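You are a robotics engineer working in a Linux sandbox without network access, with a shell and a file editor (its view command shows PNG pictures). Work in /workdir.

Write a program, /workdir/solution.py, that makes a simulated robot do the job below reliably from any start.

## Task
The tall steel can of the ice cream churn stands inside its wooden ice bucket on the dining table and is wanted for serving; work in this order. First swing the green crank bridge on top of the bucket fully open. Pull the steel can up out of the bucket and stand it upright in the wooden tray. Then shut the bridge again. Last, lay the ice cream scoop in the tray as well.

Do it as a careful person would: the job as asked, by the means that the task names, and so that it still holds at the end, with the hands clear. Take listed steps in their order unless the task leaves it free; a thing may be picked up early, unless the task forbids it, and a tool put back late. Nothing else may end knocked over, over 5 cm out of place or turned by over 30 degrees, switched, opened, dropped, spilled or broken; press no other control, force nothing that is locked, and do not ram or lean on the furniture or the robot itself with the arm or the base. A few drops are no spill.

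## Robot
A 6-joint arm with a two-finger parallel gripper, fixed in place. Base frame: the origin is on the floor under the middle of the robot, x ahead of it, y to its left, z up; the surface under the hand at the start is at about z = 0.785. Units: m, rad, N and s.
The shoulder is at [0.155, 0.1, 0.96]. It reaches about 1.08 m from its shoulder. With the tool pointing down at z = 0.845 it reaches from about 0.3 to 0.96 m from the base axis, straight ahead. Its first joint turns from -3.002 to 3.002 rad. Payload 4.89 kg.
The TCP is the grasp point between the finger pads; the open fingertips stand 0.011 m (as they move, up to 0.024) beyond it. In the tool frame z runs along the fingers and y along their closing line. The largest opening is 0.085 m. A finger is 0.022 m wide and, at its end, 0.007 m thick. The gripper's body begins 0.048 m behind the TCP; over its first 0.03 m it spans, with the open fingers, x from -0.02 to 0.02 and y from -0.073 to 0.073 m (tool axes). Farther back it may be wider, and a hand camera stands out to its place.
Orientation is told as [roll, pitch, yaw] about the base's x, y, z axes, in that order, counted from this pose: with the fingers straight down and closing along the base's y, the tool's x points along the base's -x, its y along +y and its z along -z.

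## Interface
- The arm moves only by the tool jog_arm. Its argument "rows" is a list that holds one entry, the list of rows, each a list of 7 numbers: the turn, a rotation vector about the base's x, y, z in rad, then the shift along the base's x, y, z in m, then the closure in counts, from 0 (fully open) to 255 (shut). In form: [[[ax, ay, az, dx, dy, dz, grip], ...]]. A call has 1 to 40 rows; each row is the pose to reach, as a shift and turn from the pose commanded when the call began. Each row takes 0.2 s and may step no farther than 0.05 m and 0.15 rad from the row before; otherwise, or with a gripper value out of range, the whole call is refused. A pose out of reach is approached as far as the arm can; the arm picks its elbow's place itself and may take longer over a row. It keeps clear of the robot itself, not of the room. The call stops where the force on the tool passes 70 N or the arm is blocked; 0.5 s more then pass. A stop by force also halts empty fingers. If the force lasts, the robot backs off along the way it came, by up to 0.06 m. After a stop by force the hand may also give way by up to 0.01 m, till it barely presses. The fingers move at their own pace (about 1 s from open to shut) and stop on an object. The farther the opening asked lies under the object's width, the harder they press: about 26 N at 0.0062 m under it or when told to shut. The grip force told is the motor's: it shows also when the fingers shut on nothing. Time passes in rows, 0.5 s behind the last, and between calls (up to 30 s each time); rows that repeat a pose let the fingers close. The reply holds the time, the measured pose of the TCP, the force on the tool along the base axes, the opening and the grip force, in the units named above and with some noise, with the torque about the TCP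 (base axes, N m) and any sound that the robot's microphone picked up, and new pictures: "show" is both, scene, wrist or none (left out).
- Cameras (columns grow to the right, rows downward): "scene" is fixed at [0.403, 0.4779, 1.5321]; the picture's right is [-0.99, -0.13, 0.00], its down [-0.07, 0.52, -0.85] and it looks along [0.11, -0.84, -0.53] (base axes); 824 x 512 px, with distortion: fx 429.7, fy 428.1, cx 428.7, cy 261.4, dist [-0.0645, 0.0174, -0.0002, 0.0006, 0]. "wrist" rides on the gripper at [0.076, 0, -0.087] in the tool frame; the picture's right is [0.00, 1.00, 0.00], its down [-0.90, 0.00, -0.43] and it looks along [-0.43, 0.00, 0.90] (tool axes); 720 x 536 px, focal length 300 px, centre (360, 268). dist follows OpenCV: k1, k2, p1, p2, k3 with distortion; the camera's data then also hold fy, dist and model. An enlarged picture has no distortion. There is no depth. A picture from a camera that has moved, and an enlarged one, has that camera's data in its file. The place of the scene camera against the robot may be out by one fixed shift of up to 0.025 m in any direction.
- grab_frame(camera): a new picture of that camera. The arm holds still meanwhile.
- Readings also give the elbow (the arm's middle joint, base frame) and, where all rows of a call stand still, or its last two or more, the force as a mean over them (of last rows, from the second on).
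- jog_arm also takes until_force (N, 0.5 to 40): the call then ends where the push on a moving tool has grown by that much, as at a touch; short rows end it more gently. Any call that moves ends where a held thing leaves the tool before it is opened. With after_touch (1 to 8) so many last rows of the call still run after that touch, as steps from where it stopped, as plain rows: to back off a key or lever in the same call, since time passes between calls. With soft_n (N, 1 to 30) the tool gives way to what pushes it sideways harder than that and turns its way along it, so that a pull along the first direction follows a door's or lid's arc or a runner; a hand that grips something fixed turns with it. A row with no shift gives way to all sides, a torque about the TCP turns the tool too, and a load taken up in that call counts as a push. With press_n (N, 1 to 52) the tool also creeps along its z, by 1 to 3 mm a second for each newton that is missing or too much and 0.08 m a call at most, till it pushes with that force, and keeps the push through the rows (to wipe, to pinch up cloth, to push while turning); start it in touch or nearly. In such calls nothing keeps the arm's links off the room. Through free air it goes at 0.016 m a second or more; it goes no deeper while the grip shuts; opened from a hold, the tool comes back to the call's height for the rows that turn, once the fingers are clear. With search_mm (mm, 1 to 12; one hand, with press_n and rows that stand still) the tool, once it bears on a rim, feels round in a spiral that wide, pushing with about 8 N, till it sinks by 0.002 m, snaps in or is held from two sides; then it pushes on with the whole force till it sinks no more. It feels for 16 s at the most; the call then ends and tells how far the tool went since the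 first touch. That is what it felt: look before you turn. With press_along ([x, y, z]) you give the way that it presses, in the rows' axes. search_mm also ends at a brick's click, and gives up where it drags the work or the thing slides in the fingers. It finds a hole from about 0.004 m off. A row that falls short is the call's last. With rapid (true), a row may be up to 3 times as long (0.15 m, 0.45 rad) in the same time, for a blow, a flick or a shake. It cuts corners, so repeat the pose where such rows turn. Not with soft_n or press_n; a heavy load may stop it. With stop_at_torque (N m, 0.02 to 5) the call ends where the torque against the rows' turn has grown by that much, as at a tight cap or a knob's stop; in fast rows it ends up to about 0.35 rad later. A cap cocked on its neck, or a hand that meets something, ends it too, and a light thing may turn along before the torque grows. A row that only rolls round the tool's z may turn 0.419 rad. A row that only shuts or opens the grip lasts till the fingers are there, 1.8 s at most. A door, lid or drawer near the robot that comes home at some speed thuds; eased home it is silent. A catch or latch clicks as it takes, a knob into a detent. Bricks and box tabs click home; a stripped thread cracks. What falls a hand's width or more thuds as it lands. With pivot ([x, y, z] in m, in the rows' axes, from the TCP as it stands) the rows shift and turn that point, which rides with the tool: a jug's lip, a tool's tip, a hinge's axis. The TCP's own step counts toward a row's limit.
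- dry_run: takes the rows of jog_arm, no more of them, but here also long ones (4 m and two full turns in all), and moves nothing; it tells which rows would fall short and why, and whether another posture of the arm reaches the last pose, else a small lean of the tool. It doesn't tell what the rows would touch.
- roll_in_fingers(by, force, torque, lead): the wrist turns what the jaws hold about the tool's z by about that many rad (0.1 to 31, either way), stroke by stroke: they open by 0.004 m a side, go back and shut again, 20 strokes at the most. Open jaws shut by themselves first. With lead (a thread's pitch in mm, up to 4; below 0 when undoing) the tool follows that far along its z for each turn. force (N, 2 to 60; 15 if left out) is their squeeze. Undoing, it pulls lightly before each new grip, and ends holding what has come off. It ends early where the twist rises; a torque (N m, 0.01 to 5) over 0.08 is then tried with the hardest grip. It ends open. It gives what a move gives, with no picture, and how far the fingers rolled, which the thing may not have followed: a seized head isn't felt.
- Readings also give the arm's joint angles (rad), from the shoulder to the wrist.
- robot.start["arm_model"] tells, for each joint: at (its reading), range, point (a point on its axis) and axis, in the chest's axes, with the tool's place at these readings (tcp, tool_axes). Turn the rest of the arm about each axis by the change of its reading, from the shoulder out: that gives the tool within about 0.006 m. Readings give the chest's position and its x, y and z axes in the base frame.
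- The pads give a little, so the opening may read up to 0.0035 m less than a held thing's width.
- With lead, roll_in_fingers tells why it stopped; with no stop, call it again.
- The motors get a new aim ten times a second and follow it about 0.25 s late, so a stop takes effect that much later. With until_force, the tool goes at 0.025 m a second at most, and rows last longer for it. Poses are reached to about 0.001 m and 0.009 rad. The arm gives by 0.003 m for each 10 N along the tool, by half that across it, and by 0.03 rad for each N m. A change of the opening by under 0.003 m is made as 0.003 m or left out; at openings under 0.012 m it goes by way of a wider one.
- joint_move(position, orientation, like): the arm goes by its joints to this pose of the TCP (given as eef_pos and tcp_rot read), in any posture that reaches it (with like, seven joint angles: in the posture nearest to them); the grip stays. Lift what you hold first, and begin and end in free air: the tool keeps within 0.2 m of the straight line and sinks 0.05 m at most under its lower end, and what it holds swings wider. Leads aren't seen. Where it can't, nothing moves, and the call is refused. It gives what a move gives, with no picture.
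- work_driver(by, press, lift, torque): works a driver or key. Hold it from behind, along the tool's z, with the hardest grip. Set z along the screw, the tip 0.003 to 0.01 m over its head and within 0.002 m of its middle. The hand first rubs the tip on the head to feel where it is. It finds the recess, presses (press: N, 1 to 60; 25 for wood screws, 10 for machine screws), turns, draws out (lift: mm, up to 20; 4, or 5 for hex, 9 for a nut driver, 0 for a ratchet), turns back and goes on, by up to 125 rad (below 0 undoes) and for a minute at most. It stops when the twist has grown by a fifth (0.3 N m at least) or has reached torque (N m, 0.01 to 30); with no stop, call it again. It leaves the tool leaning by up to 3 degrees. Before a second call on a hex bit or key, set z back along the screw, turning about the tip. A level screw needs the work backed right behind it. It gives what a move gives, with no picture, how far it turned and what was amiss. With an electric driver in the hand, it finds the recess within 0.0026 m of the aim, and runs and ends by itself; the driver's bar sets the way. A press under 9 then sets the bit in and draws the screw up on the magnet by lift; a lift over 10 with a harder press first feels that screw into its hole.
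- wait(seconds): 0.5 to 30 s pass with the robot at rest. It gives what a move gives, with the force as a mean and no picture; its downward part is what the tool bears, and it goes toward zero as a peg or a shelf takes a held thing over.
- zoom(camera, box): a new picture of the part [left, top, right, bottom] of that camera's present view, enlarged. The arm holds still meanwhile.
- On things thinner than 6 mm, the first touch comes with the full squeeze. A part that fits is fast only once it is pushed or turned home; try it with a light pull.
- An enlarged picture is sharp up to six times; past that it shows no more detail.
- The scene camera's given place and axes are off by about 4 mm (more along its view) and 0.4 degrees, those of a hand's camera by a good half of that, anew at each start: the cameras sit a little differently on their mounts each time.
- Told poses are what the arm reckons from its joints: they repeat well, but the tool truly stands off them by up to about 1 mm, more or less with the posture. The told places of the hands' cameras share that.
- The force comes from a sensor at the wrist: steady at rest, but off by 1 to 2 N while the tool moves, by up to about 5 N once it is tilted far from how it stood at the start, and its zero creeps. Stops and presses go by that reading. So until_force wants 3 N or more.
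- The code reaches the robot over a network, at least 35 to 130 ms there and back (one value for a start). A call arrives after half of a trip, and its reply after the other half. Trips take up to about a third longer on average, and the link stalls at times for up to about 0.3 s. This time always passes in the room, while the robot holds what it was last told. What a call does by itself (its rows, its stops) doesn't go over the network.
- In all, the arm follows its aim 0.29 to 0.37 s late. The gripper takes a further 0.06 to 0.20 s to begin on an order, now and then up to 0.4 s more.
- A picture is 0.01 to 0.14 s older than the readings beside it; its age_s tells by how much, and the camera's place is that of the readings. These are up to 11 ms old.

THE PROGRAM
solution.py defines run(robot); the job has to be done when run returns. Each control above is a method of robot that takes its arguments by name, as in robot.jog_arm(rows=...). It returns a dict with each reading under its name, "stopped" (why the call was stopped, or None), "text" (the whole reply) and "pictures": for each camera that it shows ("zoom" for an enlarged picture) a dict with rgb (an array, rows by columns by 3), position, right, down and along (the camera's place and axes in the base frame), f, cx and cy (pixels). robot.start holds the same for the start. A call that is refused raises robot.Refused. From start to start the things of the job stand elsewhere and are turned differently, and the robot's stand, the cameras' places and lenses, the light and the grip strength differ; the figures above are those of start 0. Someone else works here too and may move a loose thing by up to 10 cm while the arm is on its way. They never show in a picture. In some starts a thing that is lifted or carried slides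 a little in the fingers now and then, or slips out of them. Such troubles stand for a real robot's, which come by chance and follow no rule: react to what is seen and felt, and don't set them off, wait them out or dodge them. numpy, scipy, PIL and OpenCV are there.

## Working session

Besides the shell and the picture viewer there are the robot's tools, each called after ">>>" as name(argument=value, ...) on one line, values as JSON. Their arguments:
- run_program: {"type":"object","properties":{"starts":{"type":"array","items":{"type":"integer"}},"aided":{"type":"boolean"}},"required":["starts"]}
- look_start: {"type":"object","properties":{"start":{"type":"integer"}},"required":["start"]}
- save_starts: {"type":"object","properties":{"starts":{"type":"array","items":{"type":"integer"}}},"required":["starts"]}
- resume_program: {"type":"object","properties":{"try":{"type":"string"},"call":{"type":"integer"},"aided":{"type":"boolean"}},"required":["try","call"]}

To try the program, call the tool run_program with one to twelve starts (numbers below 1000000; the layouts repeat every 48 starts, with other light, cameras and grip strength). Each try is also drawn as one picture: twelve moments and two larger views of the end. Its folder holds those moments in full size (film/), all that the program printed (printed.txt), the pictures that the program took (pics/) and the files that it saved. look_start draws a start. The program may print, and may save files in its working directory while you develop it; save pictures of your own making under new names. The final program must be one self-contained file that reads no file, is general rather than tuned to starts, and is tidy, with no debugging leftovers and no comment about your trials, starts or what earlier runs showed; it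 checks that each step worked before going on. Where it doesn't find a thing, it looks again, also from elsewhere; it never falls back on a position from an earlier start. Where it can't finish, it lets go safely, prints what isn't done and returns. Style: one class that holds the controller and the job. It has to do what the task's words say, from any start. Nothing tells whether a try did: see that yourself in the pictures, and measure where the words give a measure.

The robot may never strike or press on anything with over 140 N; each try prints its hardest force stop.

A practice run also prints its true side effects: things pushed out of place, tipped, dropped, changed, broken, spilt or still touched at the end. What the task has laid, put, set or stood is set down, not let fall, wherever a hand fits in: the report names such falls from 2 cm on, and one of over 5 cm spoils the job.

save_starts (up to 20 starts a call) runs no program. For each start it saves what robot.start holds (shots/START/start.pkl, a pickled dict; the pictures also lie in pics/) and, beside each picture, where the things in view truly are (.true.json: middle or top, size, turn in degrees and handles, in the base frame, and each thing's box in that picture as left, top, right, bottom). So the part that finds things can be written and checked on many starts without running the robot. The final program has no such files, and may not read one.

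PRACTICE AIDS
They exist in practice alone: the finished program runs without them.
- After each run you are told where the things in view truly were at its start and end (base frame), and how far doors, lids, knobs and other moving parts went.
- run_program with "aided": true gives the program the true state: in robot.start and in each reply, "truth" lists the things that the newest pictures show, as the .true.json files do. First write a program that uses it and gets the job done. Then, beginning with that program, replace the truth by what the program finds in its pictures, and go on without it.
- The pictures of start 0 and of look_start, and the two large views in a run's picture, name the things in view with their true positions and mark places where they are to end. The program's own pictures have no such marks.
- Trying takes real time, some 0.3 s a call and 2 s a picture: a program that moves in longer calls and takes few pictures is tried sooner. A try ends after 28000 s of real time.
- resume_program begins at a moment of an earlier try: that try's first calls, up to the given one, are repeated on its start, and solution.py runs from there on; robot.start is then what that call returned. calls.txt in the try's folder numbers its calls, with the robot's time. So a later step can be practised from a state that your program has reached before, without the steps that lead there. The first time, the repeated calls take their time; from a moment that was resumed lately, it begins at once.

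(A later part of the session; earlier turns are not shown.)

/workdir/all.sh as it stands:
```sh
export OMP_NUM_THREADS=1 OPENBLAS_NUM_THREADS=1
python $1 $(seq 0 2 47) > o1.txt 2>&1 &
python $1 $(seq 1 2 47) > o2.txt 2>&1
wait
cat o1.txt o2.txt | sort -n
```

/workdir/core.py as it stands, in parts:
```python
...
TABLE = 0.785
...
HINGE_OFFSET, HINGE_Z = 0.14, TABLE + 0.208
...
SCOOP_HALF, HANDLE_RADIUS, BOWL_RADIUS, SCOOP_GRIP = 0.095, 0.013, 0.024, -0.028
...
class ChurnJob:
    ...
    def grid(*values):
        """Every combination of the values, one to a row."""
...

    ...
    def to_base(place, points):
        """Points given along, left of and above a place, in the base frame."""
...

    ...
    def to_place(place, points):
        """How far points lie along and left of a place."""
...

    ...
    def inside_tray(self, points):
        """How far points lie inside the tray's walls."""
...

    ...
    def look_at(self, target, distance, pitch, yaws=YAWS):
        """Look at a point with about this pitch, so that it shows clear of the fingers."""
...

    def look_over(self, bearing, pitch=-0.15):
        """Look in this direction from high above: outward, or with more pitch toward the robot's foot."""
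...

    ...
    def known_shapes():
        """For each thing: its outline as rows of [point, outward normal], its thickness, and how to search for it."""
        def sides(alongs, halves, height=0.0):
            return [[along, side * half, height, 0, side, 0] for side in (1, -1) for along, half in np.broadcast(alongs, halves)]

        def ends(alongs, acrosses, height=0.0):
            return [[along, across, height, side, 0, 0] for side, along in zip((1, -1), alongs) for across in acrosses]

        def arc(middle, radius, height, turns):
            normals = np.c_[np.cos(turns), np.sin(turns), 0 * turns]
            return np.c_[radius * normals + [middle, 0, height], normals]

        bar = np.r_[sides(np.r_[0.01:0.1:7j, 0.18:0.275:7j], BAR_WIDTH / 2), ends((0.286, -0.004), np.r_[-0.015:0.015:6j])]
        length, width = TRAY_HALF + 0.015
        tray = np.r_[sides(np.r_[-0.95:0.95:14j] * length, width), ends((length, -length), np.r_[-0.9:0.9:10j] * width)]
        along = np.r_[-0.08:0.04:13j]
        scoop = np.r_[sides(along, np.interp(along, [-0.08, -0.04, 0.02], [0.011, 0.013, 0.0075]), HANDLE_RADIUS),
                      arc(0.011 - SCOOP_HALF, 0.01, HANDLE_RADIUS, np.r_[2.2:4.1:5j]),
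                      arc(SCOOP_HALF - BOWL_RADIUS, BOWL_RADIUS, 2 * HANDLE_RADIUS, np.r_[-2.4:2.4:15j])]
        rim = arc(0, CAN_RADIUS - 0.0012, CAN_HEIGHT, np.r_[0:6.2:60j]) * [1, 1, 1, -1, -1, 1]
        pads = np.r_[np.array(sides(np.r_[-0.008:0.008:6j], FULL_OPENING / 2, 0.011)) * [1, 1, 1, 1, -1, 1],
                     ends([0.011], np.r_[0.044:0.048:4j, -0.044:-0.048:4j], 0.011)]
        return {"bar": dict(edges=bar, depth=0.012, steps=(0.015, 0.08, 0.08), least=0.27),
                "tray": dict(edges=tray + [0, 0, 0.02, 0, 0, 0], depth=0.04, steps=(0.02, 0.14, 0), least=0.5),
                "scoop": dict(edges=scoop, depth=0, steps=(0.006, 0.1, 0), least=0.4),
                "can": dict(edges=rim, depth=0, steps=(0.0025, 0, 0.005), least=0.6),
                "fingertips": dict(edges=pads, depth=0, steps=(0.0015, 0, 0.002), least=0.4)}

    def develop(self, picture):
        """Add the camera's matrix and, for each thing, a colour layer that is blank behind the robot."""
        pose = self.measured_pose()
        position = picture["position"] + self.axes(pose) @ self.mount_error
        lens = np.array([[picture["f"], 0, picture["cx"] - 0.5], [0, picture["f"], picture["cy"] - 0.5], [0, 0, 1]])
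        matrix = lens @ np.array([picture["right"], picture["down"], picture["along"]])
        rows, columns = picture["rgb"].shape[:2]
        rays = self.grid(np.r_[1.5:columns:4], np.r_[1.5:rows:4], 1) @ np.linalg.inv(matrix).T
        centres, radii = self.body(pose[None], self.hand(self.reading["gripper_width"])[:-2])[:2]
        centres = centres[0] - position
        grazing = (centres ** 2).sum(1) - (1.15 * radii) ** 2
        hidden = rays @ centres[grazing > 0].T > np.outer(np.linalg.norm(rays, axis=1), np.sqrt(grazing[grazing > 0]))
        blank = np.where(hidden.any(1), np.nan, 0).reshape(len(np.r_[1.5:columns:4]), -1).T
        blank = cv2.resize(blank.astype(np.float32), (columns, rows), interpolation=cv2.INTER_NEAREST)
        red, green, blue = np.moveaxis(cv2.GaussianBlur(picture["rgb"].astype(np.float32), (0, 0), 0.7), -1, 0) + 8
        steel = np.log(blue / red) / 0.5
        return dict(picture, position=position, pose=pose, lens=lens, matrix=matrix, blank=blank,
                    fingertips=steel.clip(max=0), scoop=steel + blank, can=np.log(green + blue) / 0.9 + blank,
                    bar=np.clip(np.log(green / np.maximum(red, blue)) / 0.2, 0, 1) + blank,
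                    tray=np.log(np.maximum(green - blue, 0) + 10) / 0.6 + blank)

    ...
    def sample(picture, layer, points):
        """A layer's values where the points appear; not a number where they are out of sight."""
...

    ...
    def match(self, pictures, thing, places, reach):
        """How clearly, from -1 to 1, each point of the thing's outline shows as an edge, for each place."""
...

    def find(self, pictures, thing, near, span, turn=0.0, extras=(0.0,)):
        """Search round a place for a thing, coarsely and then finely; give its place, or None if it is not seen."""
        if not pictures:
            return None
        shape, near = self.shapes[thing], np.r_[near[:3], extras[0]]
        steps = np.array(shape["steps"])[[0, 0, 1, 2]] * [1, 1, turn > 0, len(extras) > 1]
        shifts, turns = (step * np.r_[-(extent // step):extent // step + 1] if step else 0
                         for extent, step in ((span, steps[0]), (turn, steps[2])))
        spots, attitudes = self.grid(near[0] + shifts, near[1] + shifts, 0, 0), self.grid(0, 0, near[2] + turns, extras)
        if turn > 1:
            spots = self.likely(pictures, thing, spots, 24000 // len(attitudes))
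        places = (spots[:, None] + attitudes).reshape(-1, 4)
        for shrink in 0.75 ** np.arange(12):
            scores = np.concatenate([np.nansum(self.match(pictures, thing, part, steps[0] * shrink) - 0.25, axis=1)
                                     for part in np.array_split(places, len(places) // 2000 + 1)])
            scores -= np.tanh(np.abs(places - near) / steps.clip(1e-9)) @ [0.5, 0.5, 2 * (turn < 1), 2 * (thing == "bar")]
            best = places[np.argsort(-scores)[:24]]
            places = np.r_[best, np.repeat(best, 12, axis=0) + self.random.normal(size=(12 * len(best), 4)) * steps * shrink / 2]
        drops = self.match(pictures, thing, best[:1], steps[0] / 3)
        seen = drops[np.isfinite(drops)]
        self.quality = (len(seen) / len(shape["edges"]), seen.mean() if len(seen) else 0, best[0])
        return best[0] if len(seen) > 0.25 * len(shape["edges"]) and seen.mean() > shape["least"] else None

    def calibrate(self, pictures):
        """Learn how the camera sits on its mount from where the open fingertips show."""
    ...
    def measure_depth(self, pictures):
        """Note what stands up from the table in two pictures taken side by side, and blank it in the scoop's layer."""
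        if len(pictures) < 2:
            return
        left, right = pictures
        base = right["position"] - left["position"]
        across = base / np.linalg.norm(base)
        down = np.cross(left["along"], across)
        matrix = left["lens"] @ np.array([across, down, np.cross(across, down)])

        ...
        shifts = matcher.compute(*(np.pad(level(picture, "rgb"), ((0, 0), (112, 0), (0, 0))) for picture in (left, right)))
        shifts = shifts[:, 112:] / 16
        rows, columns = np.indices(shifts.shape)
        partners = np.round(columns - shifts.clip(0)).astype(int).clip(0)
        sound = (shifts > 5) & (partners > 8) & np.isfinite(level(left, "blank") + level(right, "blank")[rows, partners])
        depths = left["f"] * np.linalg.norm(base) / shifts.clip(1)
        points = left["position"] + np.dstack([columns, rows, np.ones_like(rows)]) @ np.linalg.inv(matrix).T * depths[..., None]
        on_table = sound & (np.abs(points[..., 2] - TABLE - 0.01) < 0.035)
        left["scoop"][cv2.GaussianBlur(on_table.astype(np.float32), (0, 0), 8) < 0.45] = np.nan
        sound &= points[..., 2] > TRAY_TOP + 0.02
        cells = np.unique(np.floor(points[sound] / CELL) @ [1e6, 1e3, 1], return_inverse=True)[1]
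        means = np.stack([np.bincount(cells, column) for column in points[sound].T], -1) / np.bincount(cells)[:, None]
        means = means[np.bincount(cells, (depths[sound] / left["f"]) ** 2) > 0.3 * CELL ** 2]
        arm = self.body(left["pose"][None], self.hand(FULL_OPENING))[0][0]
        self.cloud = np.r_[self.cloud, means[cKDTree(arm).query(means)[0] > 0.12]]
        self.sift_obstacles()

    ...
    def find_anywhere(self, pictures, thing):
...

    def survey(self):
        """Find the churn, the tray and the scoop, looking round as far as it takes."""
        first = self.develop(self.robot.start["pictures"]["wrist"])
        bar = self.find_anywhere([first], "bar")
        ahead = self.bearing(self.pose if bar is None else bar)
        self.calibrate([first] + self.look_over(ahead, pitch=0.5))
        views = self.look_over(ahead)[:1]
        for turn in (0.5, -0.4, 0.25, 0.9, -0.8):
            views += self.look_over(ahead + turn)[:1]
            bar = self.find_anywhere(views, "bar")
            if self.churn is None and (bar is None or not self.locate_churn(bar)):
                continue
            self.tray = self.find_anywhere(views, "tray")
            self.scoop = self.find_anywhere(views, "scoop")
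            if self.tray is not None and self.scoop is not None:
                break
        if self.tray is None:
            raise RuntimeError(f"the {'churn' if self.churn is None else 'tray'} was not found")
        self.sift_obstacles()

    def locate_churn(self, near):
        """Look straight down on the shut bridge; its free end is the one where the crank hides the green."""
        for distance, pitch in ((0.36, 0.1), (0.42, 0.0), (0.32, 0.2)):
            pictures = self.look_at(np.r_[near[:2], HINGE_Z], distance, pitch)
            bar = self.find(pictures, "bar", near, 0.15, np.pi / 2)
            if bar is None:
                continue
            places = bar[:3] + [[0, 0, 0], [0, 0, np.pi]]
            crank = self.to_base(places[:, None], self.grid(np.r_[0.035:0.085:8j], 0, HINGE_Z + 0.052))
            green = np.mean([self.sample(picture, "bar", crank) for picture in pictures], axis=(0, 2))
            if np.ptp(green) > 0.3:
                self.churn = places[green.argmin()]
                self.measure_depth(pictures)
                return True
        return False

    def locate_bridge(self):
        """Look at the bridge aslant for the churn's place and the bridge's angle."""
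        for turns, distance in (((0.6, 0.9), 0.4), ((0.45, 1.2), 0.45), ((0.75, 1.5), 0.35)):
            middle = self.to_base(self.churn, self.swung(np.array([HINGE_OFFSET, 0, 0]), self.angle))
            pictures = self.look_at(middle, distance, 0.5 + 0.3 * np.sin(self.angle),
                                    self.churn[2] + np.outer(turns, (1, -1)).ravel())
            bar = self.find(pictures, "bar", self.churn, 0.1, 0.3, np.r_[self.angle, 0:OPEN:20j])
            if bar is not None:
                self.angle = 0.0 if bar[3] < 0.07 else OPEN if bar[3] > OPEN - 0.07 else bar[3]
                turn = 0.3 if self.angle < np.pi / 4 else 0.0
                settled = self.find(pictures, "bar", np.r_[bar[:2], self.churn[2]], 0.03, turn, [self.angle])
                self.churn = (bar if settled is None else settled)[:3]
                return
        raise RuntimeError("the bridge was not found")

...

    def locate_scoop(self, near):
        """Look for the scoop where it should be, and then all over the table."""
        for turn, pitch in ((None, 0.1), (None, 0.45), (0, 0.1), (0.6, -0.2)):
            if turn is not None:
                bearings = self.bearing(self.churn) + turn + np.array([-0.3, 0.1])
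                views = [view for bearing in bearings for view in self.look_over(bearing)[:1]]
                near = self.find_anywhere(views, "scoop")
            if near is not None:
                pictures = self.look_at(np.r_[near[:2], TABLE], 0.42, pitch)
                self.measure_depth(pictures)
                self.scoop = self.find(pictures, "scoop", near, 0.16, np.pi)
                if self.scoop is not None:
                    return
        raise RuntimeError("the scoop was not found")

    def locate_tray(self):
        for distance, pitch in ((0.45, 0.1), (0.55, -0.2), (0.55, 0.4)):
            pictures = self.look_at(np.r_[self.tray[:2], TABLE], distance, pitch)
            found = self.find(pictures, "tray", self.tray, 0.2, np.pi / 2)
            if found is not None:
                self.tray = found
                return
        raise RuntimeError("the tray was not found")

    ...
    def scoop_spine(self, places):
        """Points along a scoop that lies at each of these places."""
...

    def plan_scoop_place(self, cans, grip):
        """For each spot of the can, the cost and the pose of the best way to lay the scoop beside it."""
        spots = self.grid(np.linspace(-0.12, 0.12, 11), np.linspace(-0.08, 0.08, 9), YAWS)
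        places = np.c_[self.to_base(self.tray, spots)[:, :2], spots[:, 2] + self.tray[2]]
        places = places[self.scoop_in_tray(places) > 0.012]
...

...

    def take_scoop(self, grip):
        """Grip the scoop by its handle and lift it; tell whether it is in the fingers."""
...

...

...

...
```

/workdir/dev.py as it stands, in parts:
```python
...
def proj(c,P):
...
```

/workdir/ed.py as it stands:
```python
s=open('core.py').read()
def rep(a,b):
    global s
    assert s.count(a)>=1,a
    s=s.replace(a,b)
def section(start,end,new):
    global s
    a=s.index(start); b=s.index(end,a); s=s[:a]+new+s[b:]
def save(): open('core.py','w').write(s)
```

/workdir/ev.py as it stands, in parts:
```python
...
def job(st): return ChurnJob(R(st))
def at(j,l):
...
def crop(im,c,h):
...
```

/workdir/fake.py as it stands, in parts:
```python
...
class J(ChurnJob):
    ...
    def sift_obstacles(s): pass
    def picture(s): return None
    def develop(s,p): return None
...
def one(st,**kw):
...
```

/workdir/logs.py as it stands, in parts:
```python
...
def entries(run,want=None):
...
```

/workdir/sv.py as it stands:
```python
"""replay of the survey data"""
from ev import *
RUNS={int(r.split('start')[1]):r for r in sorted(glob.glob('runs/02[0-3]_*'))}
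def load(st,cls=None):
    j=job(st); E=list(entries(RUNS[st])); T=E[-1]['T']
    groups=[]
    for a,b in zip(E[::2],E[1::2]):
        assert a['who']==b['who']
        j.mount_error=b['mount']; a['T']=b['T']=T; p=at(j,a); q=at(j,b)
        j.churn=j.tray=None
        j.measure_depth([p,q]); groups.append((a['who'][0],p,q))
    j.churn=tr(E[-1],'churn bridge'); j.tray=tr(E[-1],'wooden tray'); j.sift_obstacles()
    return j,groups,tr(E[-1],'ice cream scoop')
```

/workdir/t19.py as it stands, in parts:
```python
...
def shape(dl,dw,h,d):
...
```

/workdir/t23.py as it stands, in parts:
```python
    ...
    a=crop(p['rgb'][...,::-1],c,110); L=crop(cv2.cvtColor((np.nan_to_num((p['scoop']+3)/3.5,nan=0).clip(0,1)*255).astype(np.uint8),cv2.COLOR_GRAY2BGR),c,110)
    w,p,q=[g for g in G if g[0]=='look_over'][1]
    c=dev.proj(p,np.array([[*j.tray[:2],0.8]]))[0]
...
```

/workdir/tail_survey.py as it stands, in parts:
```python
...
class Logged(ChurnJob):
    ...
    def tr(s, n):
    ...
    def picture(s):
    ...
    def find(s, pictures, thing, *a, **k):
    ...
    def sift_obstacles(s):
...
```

View /workdir/m1.png

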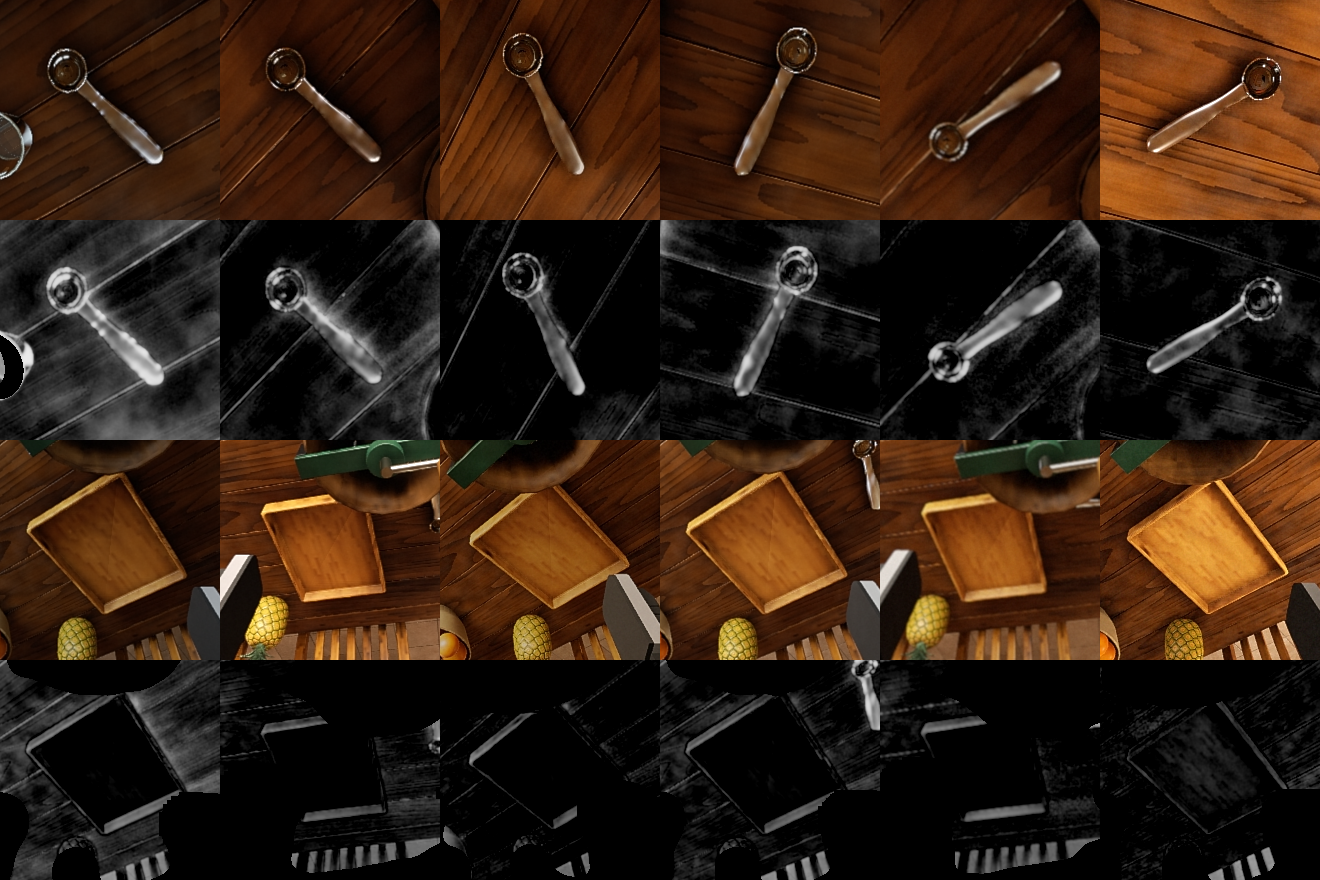

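```bash
cd /workdir && cat > t24.py <<'E'
from sv import *
def sides(alongs, halves, height=0.0):
    return [[along, side * half, height, 0, side, 0] for side in (1, -1) for along, half in np.broadcast(alongs, halves)]
def arc(middle, radius, height, turns):
    normals = np.c_[np.cos(turns), np.sin(turns), 0 * turns]
    return np.c_[radius * normals + [middle, 0, height], normals]
def make(ns,nt,nb,ni):
    along = np.linspace(-0.08,0.04,ns)
    return np.r_[sides(along, np.interp(along, [-0.08, -0.04, 0.02], [0.011, 0.013, 0.0075]), HANDLE_RADIUS),
                      arc(0.011 - SCOOP_HALF, 0.01, HANDLE_RADIUS, np.linspace(2.2,4.1,nt)),
                      arc(SCOOP_HALF - BOWL_RADIUS, BOWL_RADIUS, 2 * HANDLE_RADIUS, np.linspace(-2.4,2.4,nb)),
                      arc(SCOOP_HALF - BOWL_RADIUS, 0.017, 2 * HANDLE_RADIUS, np.linspace(0,6.28,ni,endpoint=False))*[1,1,1,-1,-1,1]]
VAR=dict(old=((13,5,15,0),None),clip=((13,5,15,0),40),ends=((9,8,20,0),None),endsclip=((9,8,20,0),40),ring=((10,6,16,8),40))
for st in map(int,sys.argv[1:]):
    st+=48
    j,G,true=load(st); V=[p for w,p,q in G if w=='look_over'][1:3]; C=list(G[-1][1:]); out=[]
    raw={id(p):p['scoop'] for p in V+C}
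    likely=j.likely
    for name,(n,pc) in VAR.items():
        j.shapes['scoop']['edges']=make(*n)
        for p in V+C: p['scoop']=raw[id(p)] if pc is None else np.maximum(raw[id(p)],np.nanpercentile(raw[id(p)],pc))
        j.likely=likely
        j.find(C,'scoop',true,0.03,0.3); qc=j.quality[1]
        j.find(V,'scoop',true,0.02,0.2); qv=j.quality[1]
        j.likely=lambda P,t,spots,c: likely(P,t,spots[(np.linalg.norm(spots[:,:2]-true[:2],axis=1)>0.15)],c)
        j.find_anywhere(V,'scoop'); qf=j.quality[1]; f=j.to_place(j.churn,j.quality[2])
        out.append('%.2f %.2f %.2f %.2f %.2f'%(qc,qv,qf,*f))
    print(st,' '.join(out),flush=True)
E
time bash all.sh t24.py > r24.txt; python - <<'E'
import numpy as np
np.set_printoptions(precision=2,suppress=True,linewidth=200)
A=np.loadtxt('r24.txt')[:,1:].reshape(48,-1,5)
for i,n in enumerate('old clip ends endsclip ring'.split()):
    print(n,'close',np.sort(A[:,i,0])[[0,1,2,24]],'over',np.sort(A[:,i,1])[[0,1,2,24]],'false',np.sort(A[:,i,2])[[24,-8,-3,-2,-1]])
i=3; k=np.argsort(-A[:,i,2])[:14]; print(A[k,i,2:].T)
E
```

```text
old close [0.73 0.79 0.82 0.93] over [0.72 0.75 0.76 0.89] false [0.71 0.76 0.8  0.83 0.96]
clip close [0.72 0.79 0.81 0.92] over [0.71 0.75 0.75 0.88] false [0.67 0.72 0.76 0.76 0.9 ]
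ends close [0.76 0.78 0.83 0.93] over [0.7  0.72 0.77 0.88] false [0.68 0.76 0.78 0.8  0.8 ]
endsclip close [0.74 0.78 0.82 0.92] over [0.68 0.71 0.74 0.87] false [0.7  0.75 0.76 0.76 0.77]
ring close [0.66 0.69 0.74 0.84] over [0.65 0.66 0.67 0.78] false [0.54 0.66 0.73 0.73 0.84]
[[ 0.77  0.76  0.76  0.75  0.75  0.75  0.75  0.75  0.75  0.75  0.74  0.74  0.73  0.73]
 [ 0.41  0.41 -0.25  0.41  0.41  0.41  0.41  0.41 -0.25  0.41  0.41  0.41 -0.08  0.39]
 [-0.54 -0.54 -0.54 -0.53 -0.54 -0.54 -0.55 -0.55 -0.54 -0.54 -0.54 -0.54 -0.8  -0.55]]
real	2m10.791s
user	4m13.032s
sys	0m1.888s
```

```bash
cd /workdir && python - <<'E'
t=open('t24.py').read()
t=t[:t.index('for st in map')]+'''
def groups(j,P,best,n):
    d=j.match(P,'scoop',best[None],0.002).reshape(len(P),-1); cut=np.cumsum([n[0],n[0],n[1],n[2]])
    return [np.nanmean(x) if np.isfinite(x).any() else 0 for x in np.split(d,cut,axis=1)[:4]]
for st in map(int,sys.argv[1:]):
    st+=48
    j,G,true=load(st); C=list(G[-1][1:]); out=[]
    raw={id(p):p['scoop'] for p in C}
    likely=j.likely
    for name,(n,pc) in VAR.items():
        j.shapes['scoop']['edges']=make(*n)
        for p in C: p['scoop']=raw[id(p)] if pc is None else np.maximum(raw[id(p)],np.nanpercentile(raw[id(p)],pc))
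        j.likely=likely
        j.find(C,'scoop',true,0.03,0.3); qc=j.quality[1]; g=min(groups(j,C,j.quality[2],n))
        j.likely=lambda P,t,spots,c: likely(P,t,spots[(np.linalg.norm(spots[:,:2]-true[:2],axis=1)>0.17)],c)
        j.find(C,'scoop',true,0.45,np.pi); qf=j.quality[1]; f=j.to_place(j.churn,j.quality[2]); gf=min(groups(j,C,j.quality[2],n))
        out.append('%.2f %.2f %.2f %.2f %.2f %.2f %.2f'%(qc,g,qf,gf,j.quality[0],*f))
    print(st,' '.join(out),flush=True)
'''
open('t25.py','w').write(t)
E
time bash all.sh t25.py > r25.txt; python - <<'E'
import numpy as np
np.set_printoptions(precision=2,suppress=True,linewidth=200)
A=np.loadtxt('r25.txt')[:,1:].reshape(48,-1,7)
for i,n in enumerate('old clip ends endsclip ring'.split()):
    print(n,'close',np.sort(A[:,i,0])[[0,1,2,24]],'g',np.sort(A[:,i,1])[[0,1,2,24]],'false',np.sort(A[:,i,2])[[24,-8,-3,-2,-1]],'g',np.sort(A[:,i,3])[[24,-8,-3,-2,-1]])
for i in (0,1):
  k=np.argsort(-A[:,i,2])[:14]; print(A[k,i,2:].T)
E
```

```text
old close [0.73 0.79 0.82 0.93] g [0.56 0.59 0.67 0.87] false [0.66 0.81 0.89 0.9  0.99] g [0.3  0.52 0.59 0.63 0.72]
clip close [0.72 0.79 0.81 0.92] g [0.54 0.56 0.67 0.86] false [0.63 0.74 0.81 0.82 0.84] g [0.09 0.4  0.53 0.6  0.68]
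ends close [0.76 0.78 0.83 0.93] g [0.52 0.57 0.63 0.87] false [0.63 0.74 0.87 0.96 0.98] g [0.26 0.47 0.51 0.56 0.71]
endsclip close [0.74 0.78 0.82 0.92] g [0.53 0.58 0.63 0.86] false [0.61 0.7  0.73 0.77 0.8 ] g [0.06 0.39 0.51 0.55 0.62]
ring close [0.66 0.69 0.74 0.84] g [0.46 0.55 0.65 0.85] false [0.58 0.71 0.95 0.96 0.98] g [0.06 0.38 0.5  0.63 0.73]
[[ 0.99  0.9   0.89  0.86  0.83  0.82  0.82  0.81  0.81  0.8   0.78  0.75  0.74  0.7 ]
 [ 0.    0.72  0.63  0.55  0.52  0.45  0.48  0.51  0.59  0.56  0.    0.53  0.42  0.49]
 [ 0.74  0.87  0.85  0.91  1.    1.63  1.    1.    1.07  1.11  1.28  0.83  1.3   1.39]
 [ 0.71  0.72  0.72  0.72  0.73 -0.09  0.71  0.72  0.72  0.72 -0.18  0.4   0.8  -0.06]
 [-0.24 -0.19 -0.34 -0.33 -0.36 -0.82 -0.36 -0.19 -0.37 -0.37 -0.54  0.01 -0.38 -0.25]]
[[ 0.84  0.82  0.81  0.78  0.77  0.77  0.75  0.74  0.74  0.73  0.71  0.68  0.68  0.68]
 [ 0.68  0.6   0.44  0.23  0.43  0.33  0.27  0.27  0.53  0.    0.28  0.06  0.02  0.2 ]
 [ 0.83  0.87  1.63  0.91  1.09  1.    1.    1.    1.24  1.35  1.11  1.17  1.28  0.89]
 [ 0.71  0.72 -0.09  0.72  0.72  0.72  0.71  0.73 -0.16 -0.28  0.72  0.52  0.08  0.67]
 [-0.35 -0.19 -0.82 -0.33 -0.37 -0.36 -0.36 -0.35 -0.75 -0.54 -0.37 -0.76 -0.76 -0.21]]
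real	1m56.208s
user	3m46.480s
sys	0m2.058s
```

```bash
cd /workdir && cat > t26.py <<'E'
from sv import *
R=np.loadtxt('r25.txt'); A=R[:,1:].reshape(48,-1,7); ims=[]
for k in np.argsort(-A[:,1,2])[[0,1,2,8,9,11]]:
    st=int(R[k,0]); j,G,true=load(st); w,p,q=G[-1]
    f=j.to_base(j.churn,np.r_[A[k,1,5:7],0.8])
    c=dev.proj(p,f[None])[0]
    g=lambda L: cv2.cvtColor((np.nan_to_num((L+4)/4.5,nan=0).clip(0,1)*255).astype(np.uint8),cv2.COLOR_GRAY2BGR)
    def m(L):
        im=g(L); im[np.isnan(L)]=(90,0,0); return im
    ims.append(np.concatenate([crop(p['rgb'][...,::-1],c,110),crop(m(p['scoop']),c,110),crop(m(q['scoop']),c,110)]))
cv2.imwrite('m1.png',np.concatenate(ims,1))
E
python t26.py
```

```text
(no output)
```

View /workdir/m1.png

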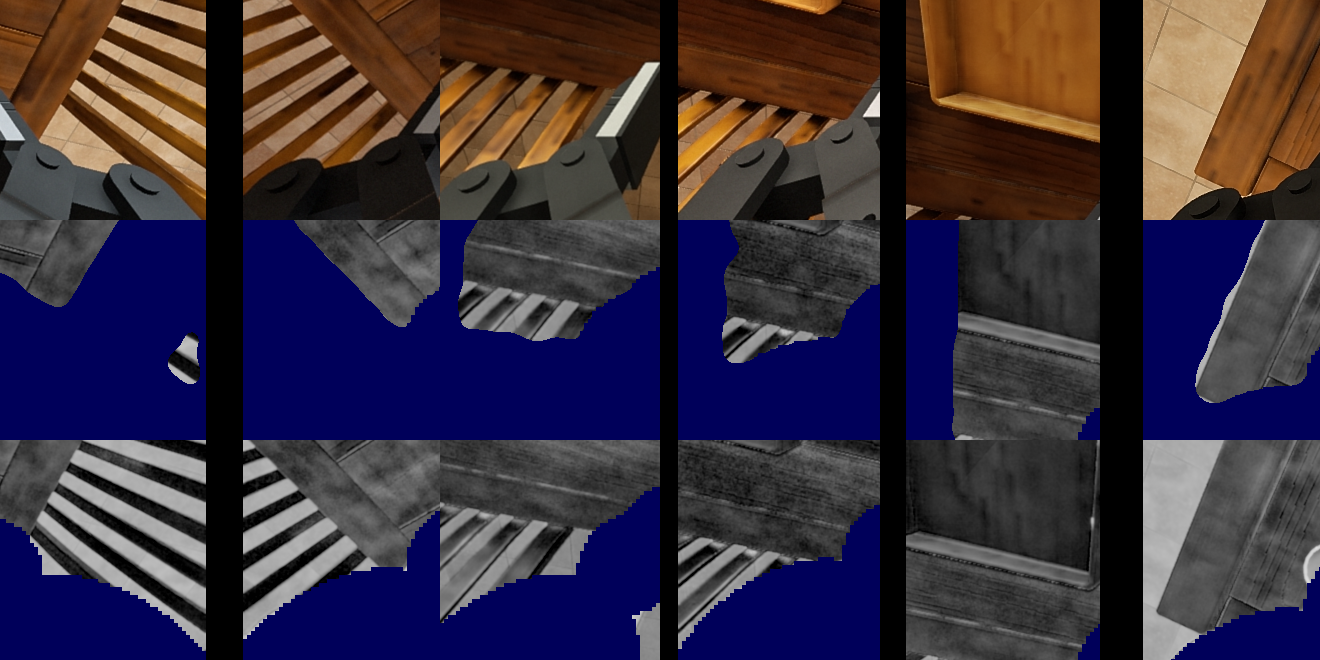

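```bash
cd /workdir && cat > e1.py <<'E'
from ed import *
rep('''        left["scoop"][cv2.GaussianBlur(on_table.astype(np.float32), (0, 0), 8) < 0.45] = np.nan
''','''        for picture, where in ((left, columns), (right, partners)):
            table = np.zeros(shifts.shape, np.float32)
            table[rows[on_table], where[on_table]] = 1
            picture["scoop"][cv2.GaussianBlur(table, (0, 0), 8) < 0.45] = np.nan
''')
rep('''        """Note what stands up from the table in two pictures taken side by side, and blank it in the scoop's layer."""''',
'''        """Note what stands up from the table in two pictures taken side by side; leave only the table in the scoop's layer."""''')
rep('''            best = places[np.argsort(-scores)[:24]]
''','''            if thing == "scoop":
                scores[np.abs(self.inside_tray(self.scoop_spine(places)) + 0.014).max(1) < 0.022] = -np.inf
            best = places[np.argsort(-scores)[:24]]
''')
rep("scoop=steel + blank,","scoop=steel.clip(min=np.percentile(steel, 25)) + blank,")
save()
E
python e1.py; cat > t22.py <<'E'
from sv import *
for st in map(int,sys.argv[1:]):
    st+=48
    j,G,true=load(st); V=[p for w,p,q in G if w=='look_over'][1:]; C=[p for w,p,q in G if w=='look_at'][:1]; out=[]
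    for P in (V[:2],V[:2]+C,V[:3]+C):
        got=j.find_anywhere(P,'scoop'); vis,q,best=j.quality
        ok=np.hypot(*(best[:2]-true[:2]))<0.03
        out.append('%s q%.2f v%.1f %s'%('ok ' if ok else 'BAD',q,vis,'' if ok else j.to_place(j.churn,best).round(2)))
    C=list(G[-1][1:]); j.find(C,'scoop',true,0.16,np.pi); out.append('close %.2f %.2f'%j.quality[:2])
    likely=j.likely
    j.likely=lambda P,t,spots,c: likely(P,t,spots[(np.linalg.norm(spots[:,:2]-true[:2],axis=1)>0.17)],c)
    j.find(C,'scoop',true,0.45,np.pi); out.append('false %.2f %.2f %s'%(*j.quality[:2],j.to_place(j.churn,j.quality[2]).round(2)))
    print(st,' | '.join(out),flush=True)
E
bash all.sh t22.py > r22.txt; grep BAD r22.txt; echo; awk -F'close' '{print $2}' r22.txt | sort -k2 -n | head -4;echo; awk -F'close' '{print $2}' r22.txt | sort -k1 -n | head -3; echo;  awk -F'false' '{print $2}' r22.txt | sort -k2 -n | tail -12
```

```text
82 BAD q0.68 v2.0 [-0.26 -0.54] | ok  q0.72 v1.9  | ok  q0.73 v2.2  | close 2.00 0.88 | false 1.00 0.70 [ 0.42 -0.52]
89 BAD q0.65 v2.0 [-0.26 -0.55] | ok  q0.79 v2.3  | ok  q0.77 v2.7  | close 2.00 0.72 | false 1.07 0.67 [ 0.43 -0.53]

 2.00 0.72 | false 1.07 0.67 [ 0.43 -0.53]
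 2.00 0.79 | false 2.00 0.58 [-0.05 -0.24]
 2.00 0.82 | false 0.83 0.95 [ 0.21 -0.75]
 1.87 0.85 | false 0.87 0.85 [ 0.41 -0.75]

 1.87 0.85 | false 0.87 0.85 [ 0.41 -0.75]
 1.98 0.93 | false 1.04 0.62 [ 0.37 -0.56]
 2.00 0.72 | false 1.07 0.67 [ 0.43 -0.53]

 0.98 0.91 [ 0.3  -0.75]
 0.98 0.91 [ 0.33 -0.75]
 0.85 0.92 [ 0.39 -0.75]
 0.96 0.93 [ 0.18 -0.74]
 0.65 0.94 [ 0.56 -0.75]
 0.87 0.94 [ 0.09 -0.75]
 0.83 0.95 [ 0.21 -0.75]
 0.85 0.95 [ 0.49 -0.75]
 0.91 0.95 [ 0.63 -0.5 ]
 1.24 0.95 [-0.09 -0.82]
 0.91 0.96 [ 0.32 -0.75]
 0.54 0.97 [ 0.64 -0.03]
```

```bash
cd /workdir && cat > t27.py <<'E'
from ev import *
for run in sorted(glob.glob('runs/01[4-9]_*')):
    st=int(run.split('start')[1])
    try: E=list(entries(run,lambda l:'locate_scoop' in l['who'] and l['who'][0]=='look_at' or l['who'][0]=='take_scoop'))
    except Exception as e: print(run,'skip',repr(e)[:50]); continue
    j=job(st); out=[]; i=0
    while i<len(E):
        a=E[i]; j.mount_error=a.get('mount',np.zeros(3)); true=tr(a,'ice cream scoop')
        if a['who'][0]=='look_at':
            b=E[i+1]; i+=2; P=[at(j,a),at(j,b)]; j.measure_depth(P); j.find(P,'scoop',true,0.16,np.pi); k='T' if j.inside_tray(true)>0 else 'L'
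        else:
            i+=1; j.find([at(j,a)],'scoop',true,0.03,0.3); k='g'
        e=np.hypot(*(j.quality[2]-np.r_[true,0])[:2])*1000
        out.append('%s v%.2f q%.2f e%.0f'%(k,*j.quality[:2],e))
    print(run[5:],' | '.join(out))
E
python t27.py
```

```text
014_start35 
014_start36 
014_start40 
014_start5 
runs/015_start36 skip FileNotFoundError(2, 'No such file or directory')
runs/016_start36 skip FileNotFoundError(2, 'No such file or directory')
017_start14 
017_start35 
017_start36 L v2.00 q0.93 e2 | g v0.87 q0.92 e4 | g v0.63 q0.94 e2 | L v2.00 q0.89 e3 | g v0.83 q0.90 e3 | g v0.72 q0.79 e3 | T v2.00 q0.96 e5
017_start40 L v2.00 q0.96 e0 | g v0.80 q0.95 e2 | g v0.65 q0.89 e3 | L v2.00 q0.92 e1 | g v0.80 q0.95 e2 | g v0.65 q0.87 e4 | L v2.00 q0.93 e1 | g v0.80 q0.96 e2 | g v0.65 q0.90 e4 | T v2.00 q0.92 e1
runs/018_start40 skip FileNotFoundError(2, 'No such file or directory')
019_start11 L v2.00 q0.85 e2 | g v0.61 q0.95 e3 | g v0.61 q0.86 e6 | T v2.00 q0.92 e3
019_start12 L v2.00 q0.93 e3 | g v0.91 q0.94 e7 | g v0.54 q0.95 e3 | T v2.00 q0.95 e4
019_start14 L v2.00 q0.89 e5 | g v0.93 q0.76 e5 | g v0.61 q0.71 e2
019_start24 L v2.00 q0.92 e5 | g v0.98 q0.95 e6 | g v0.57 q0.63 e3 | T v2.00 q0.95 e2
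019_start31 
019_start35 L v2.00 q0.94 e1 | g v0.85 q0.87 e3 | g v0.74 q0.63 e3
019_start39 L v2.00 q0.94 e3 | g v0.83 q0.93 e5 | g v0.67 q0.89 e4 | T v2.00 q0.97 e2
019_start41 L v0.91 q0.48 e146 | L v0.98 q0.61 e167 | L v0.98 q0.53 e168 | L v0.26 q0.72 e139 | L v0.00 q0.00 e120 | L v0.00 q0.00 e120
```

```bash
cd /workdir && cat > e1.py <<'E'
from ed import *
rep("scoop=steel.clip(min=np.percentile(steel, 25)) + blank,","scoop=steel + blank,")
rep("steps=(0.006, 0.1, 0), least=0.4)","steps=(0.006, 0.1, 0), least=0.5)")
rep("def find(self, pictures, thing, near, span, turn=0.0, extras=(0.0,)):","def find(self, pictures, thing, near, span, turn=0.0, extras=(0.0,), in_sight=0.25):")
rep("len(seen) > 0.25 * len(shape","len(seen) > in_sight * len(shape")
section('    def survey(self):','    def locate_bridge(self):','''    def survey(self):
        """Find the churn, the tray and the scoop, looking round as far as it takes."""
        first = self.develop(self.robot.start["pictures"]["wrist"])
        bar = self.find_anywhere([first], "bar")
        ahead = self.bearing(self.pose if bar is None else bar)
        self.calibrate([first] + self.look_over(ahead, pitch=0.5))
        views = self.look_over(ahead - 0.4)[:1] + self.look_over(ahead)[:1]
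        for turn in (0.5, 0.25, 0.9, -0.8):
            views += self.look_over(ahead + turn)[:1]
            if self.churn is None:
                views += self.locate_churn(self.find_anywhere(views, "bar"))[:1]
            if self.churn is not None and self.tray is None:
                self.tray = self.find_anywhere(views, "tray")
                self.sift_obstacles()
            if self.tray is not None and self.sight_scoop(self.find_anywhere(views, "scoop")):
                return
        if self.tray is None:
            raise RuntimeError(f"the {'churn' if self.churn is None else 'tray'} was not found")

    def locate_churn(self, near):
        """Look straight down on the shut bridge, whose free end is where the crank hides the green; give the pictures."""
        for distance, pitch in () if near is None else ((0.36, 0.1), (0.42, 0.0), (0.32, 0.2)):
            pictures = self.look_at(np.r_[near[:2], HINGE_Z], distance, pitch)
            bar = self.find(pictures, "bar", near, 0.15, np.pi / 2)
            if bar is None:
                continue
            places = bar[:3] + [[0, 0, 0], [0, 0, np.pi]]
            crank = self.to_base(places[:, None], self.grid(np.r_[0.035:0.085:8j], 0, HINGE_Z + 0.052))
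            green = np.mean([self.sample(picture, "bar", crank) for picture in pictures], axis=(0, 2))
            if np.ptp(green) > 0.3:
                self.churn = places[green.argmin()]
                self.measure_depth(pictures)
                return pictures
        return []

''')
section('    def locate_scoop(self, near):','    def locate_tray(self):','''    def sight_scoop(self, near, pitch=0.1):
        """Look closely at a place; tell whether the scoop lies about there."""
        if near is None:
            return False
        pictures = self.look_at(np.r_[near[:2], TABLE], 0.42, pitch)
        self.measure_depth(pictures)
        self.scoop = self.find(pictures, "scoop", near, 0.16, np.pi, in_sight=1.3)
        return self.scoop is not None

    def locate_scoop(self, near):
        """Look for the scoop where it should be, and then all over the table."""
        if self.sight_scoop(near) or self.sight_scoop(near, pitch=0.45):
            return
        views = []
        for bearing, pitch in ((self.bearing(self.tray), 0.1), (self.bearing(self.churn) + 0.5, 0.1),
                               (self.bearing(self.churn), 0.45), (self.bearing(self.churn) + 0.9, -0.2)):
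            views += self.look_over(bearing)[:1] + self.look_over(bearing + 0.25, pitch=0.2)[:1]
            if self.sight_scoop(self.find_anywhere(views, "scoop"), pitch):
                return
        raise RuntimeError("the scoop was not found")

''')
save()
E
python e1.py; bash all.sh t22.py > r22.txt; grep BAD r22.txt; echo; awk -F'close' '{print $2}' r22.txt | sort -k2 -n | head -3;echo;  awk -F'false' '{print $2}' r22.txt | awk '$1>1.2' | sort -k2 -n | tail -8; python t27.py | grep -o "g v[0-9.]* q[0-9.]*" | sort -k3 | head -4
```

```text
59 BAD q0.75 v1.6 [-0.08 -0.79] | ok  q0.80 v2.4  | ok  q0.76 v3.5  | close 2.00 0.88 | false 1.65 0.43 [-0.05 -0.23]
73 ok  q0.81 v1.8  | BAD q0.67 v2.7 [-0.29 -0.18] | BAD q0.68 v3.7 [-0.29 -0.18] | close 2.00 0.90 | false 1.48 0.57 [-0.09 -0.16]
82 BAD q0.71 v2.0 [-0.26 -0.54] | ok  q0.74 v2.0  | ok  q0.75 v2.2  | close 2.00 0.89 | false 1.00 0.70 [ 0.42 -0.52]
85 ok  q0.87 v2.0  | BAD q0.68 v3.0 [-0.29 -0.19] | ok  q0.82 v2.9  | close 2.00 0.90 | false 1.26 0.95 [-0.09 -0.82]
89 BAD q0.70 v2.0 [-0.26 -0.55] | ok  q0.82 v2.3  | ok  q0.79 v2.7  | close 2.00 0.73 | false 1.07 0.68 [ 0.43 -0.53]

 2.00 0.73 | false 1.07 0.68 [ 0.43 -0.53]
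 2.00 0.79 | false 2.00 0.58 [-0.05 -0.34]
 2.00 0.82 | false 0.85 0.93 [ 0.22 -0.75]

 1.48 0.57 [-0.09 -0.16]
 2.00 0.58 [-0.05 -0.34]
 1.28 0.60 [-0.03 -0.53]
 1.48 0.65 [-0.05 -0.23]
 1.33 0.70 [ 0.   -0.75]
 1.39 0.70 [-0.05 -0.23]
 1.26 0.77 [-0.14 -0.75]
 1.26 0.95 [-0.09 -0.82]
g v0.57 q0.63
g v0.74 q0.63
g v0.61 q0.70
g v0.93 q0.75
```

```bash
cd /workdir && cat > e1.py <<'E'
from ed import *
rep("scoop=steel + blank,","scoop=steel.clip(min=np.percentile(steel, 25)) + blank,")
rep("scores[np.abs(self.inside_tray(self.scoop_spine(places)) + 0.014).max(1) < 0.022] = -np.inf","scores[(np.abs(self.inside_tray(self.scoop_spine(places)) + 0.01) < 0.016).sum(1) > 2] = -np.inf")
save()
E
python e1.py; bash all.sh t22.py > r22.txt; grep BAD r22.txt; echo; awk -F'close' '{print $2}' r22.txt | sort -k2 -n | head -3;echo;  awk -F'false' '{print $2}' r22.txt | awk '$1>1.2' | sort -k2 -n | tail -8
```

```text
82 BAD q0.62 v2.0 [-0.26 -0.55] | ok  q0.72 v1.9  | ok  q0.73 v2.2  | close 2.00 0.88 | false 1.00 0.70 [ 0.42 -0.52]

 2.00 0.72 | false 1.07 0.67 [ 0.43 -0.53]
 2.00 0.79 | false 2.00 0.58 [-0.05 -0.24]
 2.00 0.82 | false 0.85 0.92 [ 0.22 -0.75]

 1.57 0.56 [-0.17 -0.55]
 1.74 0.57 [ 0.43 -0.65]
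 2.00 0.58 [-0.05 -0.24]
 1.43 0.60 [ 0.57 -0.65]
 1.50 0.61 [-0.05 -0.24]
 1.30 0.62 [-0.12 -0.16]
 1.35 0.69 [ 0.   -0.75]
 1.24 0.95 [-0.09 -0.82]
```

```bash
cd /workdir && cat > e1.py <<'E'
from ed import *
rep("in_sight=0.25):","proof=0.0):")
rep('''        """Search round a place for a thing, coarsely and then finely; give its place, or None if it is not seen."""''',
'''        """Search round a place for a thing, coarsely and then finely; give its place, or None if it is not seen.

        The proof is how many whole, clear outlines the pictures have to show between them.
        """''')
rep('''        return best[0] if len(seen) > in_sight * len(shape["edges"]) and seen.mean() > shape["least"] else None
''','''        enough = len(seen) > 0.25 * len(shape["edges"]) and seen.sum() > proof * len(shape["edges"])
        return best[0] if enough and seen.mean() > shape["least"] else None
''')
rep("in_sight=1.3","proof=1.25")
rep('''            if thing == "scoop":
                scores[(np.abs(self.inside_tray(self.scoop_spine(places)) + 0.01) < 0.016).sum(1) > 2] = -np.inf
''','''            if thing == "scoop":
                scores[self.along_tray_wall(places)] = -np.inf
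''')
rep('''    def plan_scoop_place(self''','''    def along_tray_wall(self, places):
        """Whether a scoop at each place would lie just where a wall of the tray is, which can look like one."""
        return (np.abs(self.inside_tray(self.scoop_spine(places)) + 0.01) < 0.016).sum(-1) > 2

    def plan_scoop_place(self''')
save()
E
python e1.py; sed -i 's/def picture(s): return None/def picture(s): return 0/' fake.py; OMP_NUM_THREADS=1 python fake.py 0 11 40 | cut -c1-250; cat core.py tail_log.py > solution.py
```

```text
0 17s rows 628 can@[ 0.425 -0.182] pitch 15; scoop@[ 0.287 -0.198] 300 flip 0 rp [0. 0.] pickroll 0 along -0.028 | 
11 16s rows 681 can@[ 0.358 -0.146] pitch 30; scoop@[ 0.263 -0.201] 105 flip 0 rp [-11.  15.] pickroll 0 along -0.024 | hand=0.006(travel/travel/look_at) arm=0.007(feel/lower/carry/serve_can)
40 15s rows 684 can@[ 0.392 -0.145] pitch 40; scoop@[ 0.318 -0.241] 165 flip 0 rp [-3. 30.] pickroll -14 along -0.016 | hand=0.011(travel/travel/look_at) arm=0.011(feel/take_can/serve_can) hand2=0.006(feel/take_can/serve_can)
```

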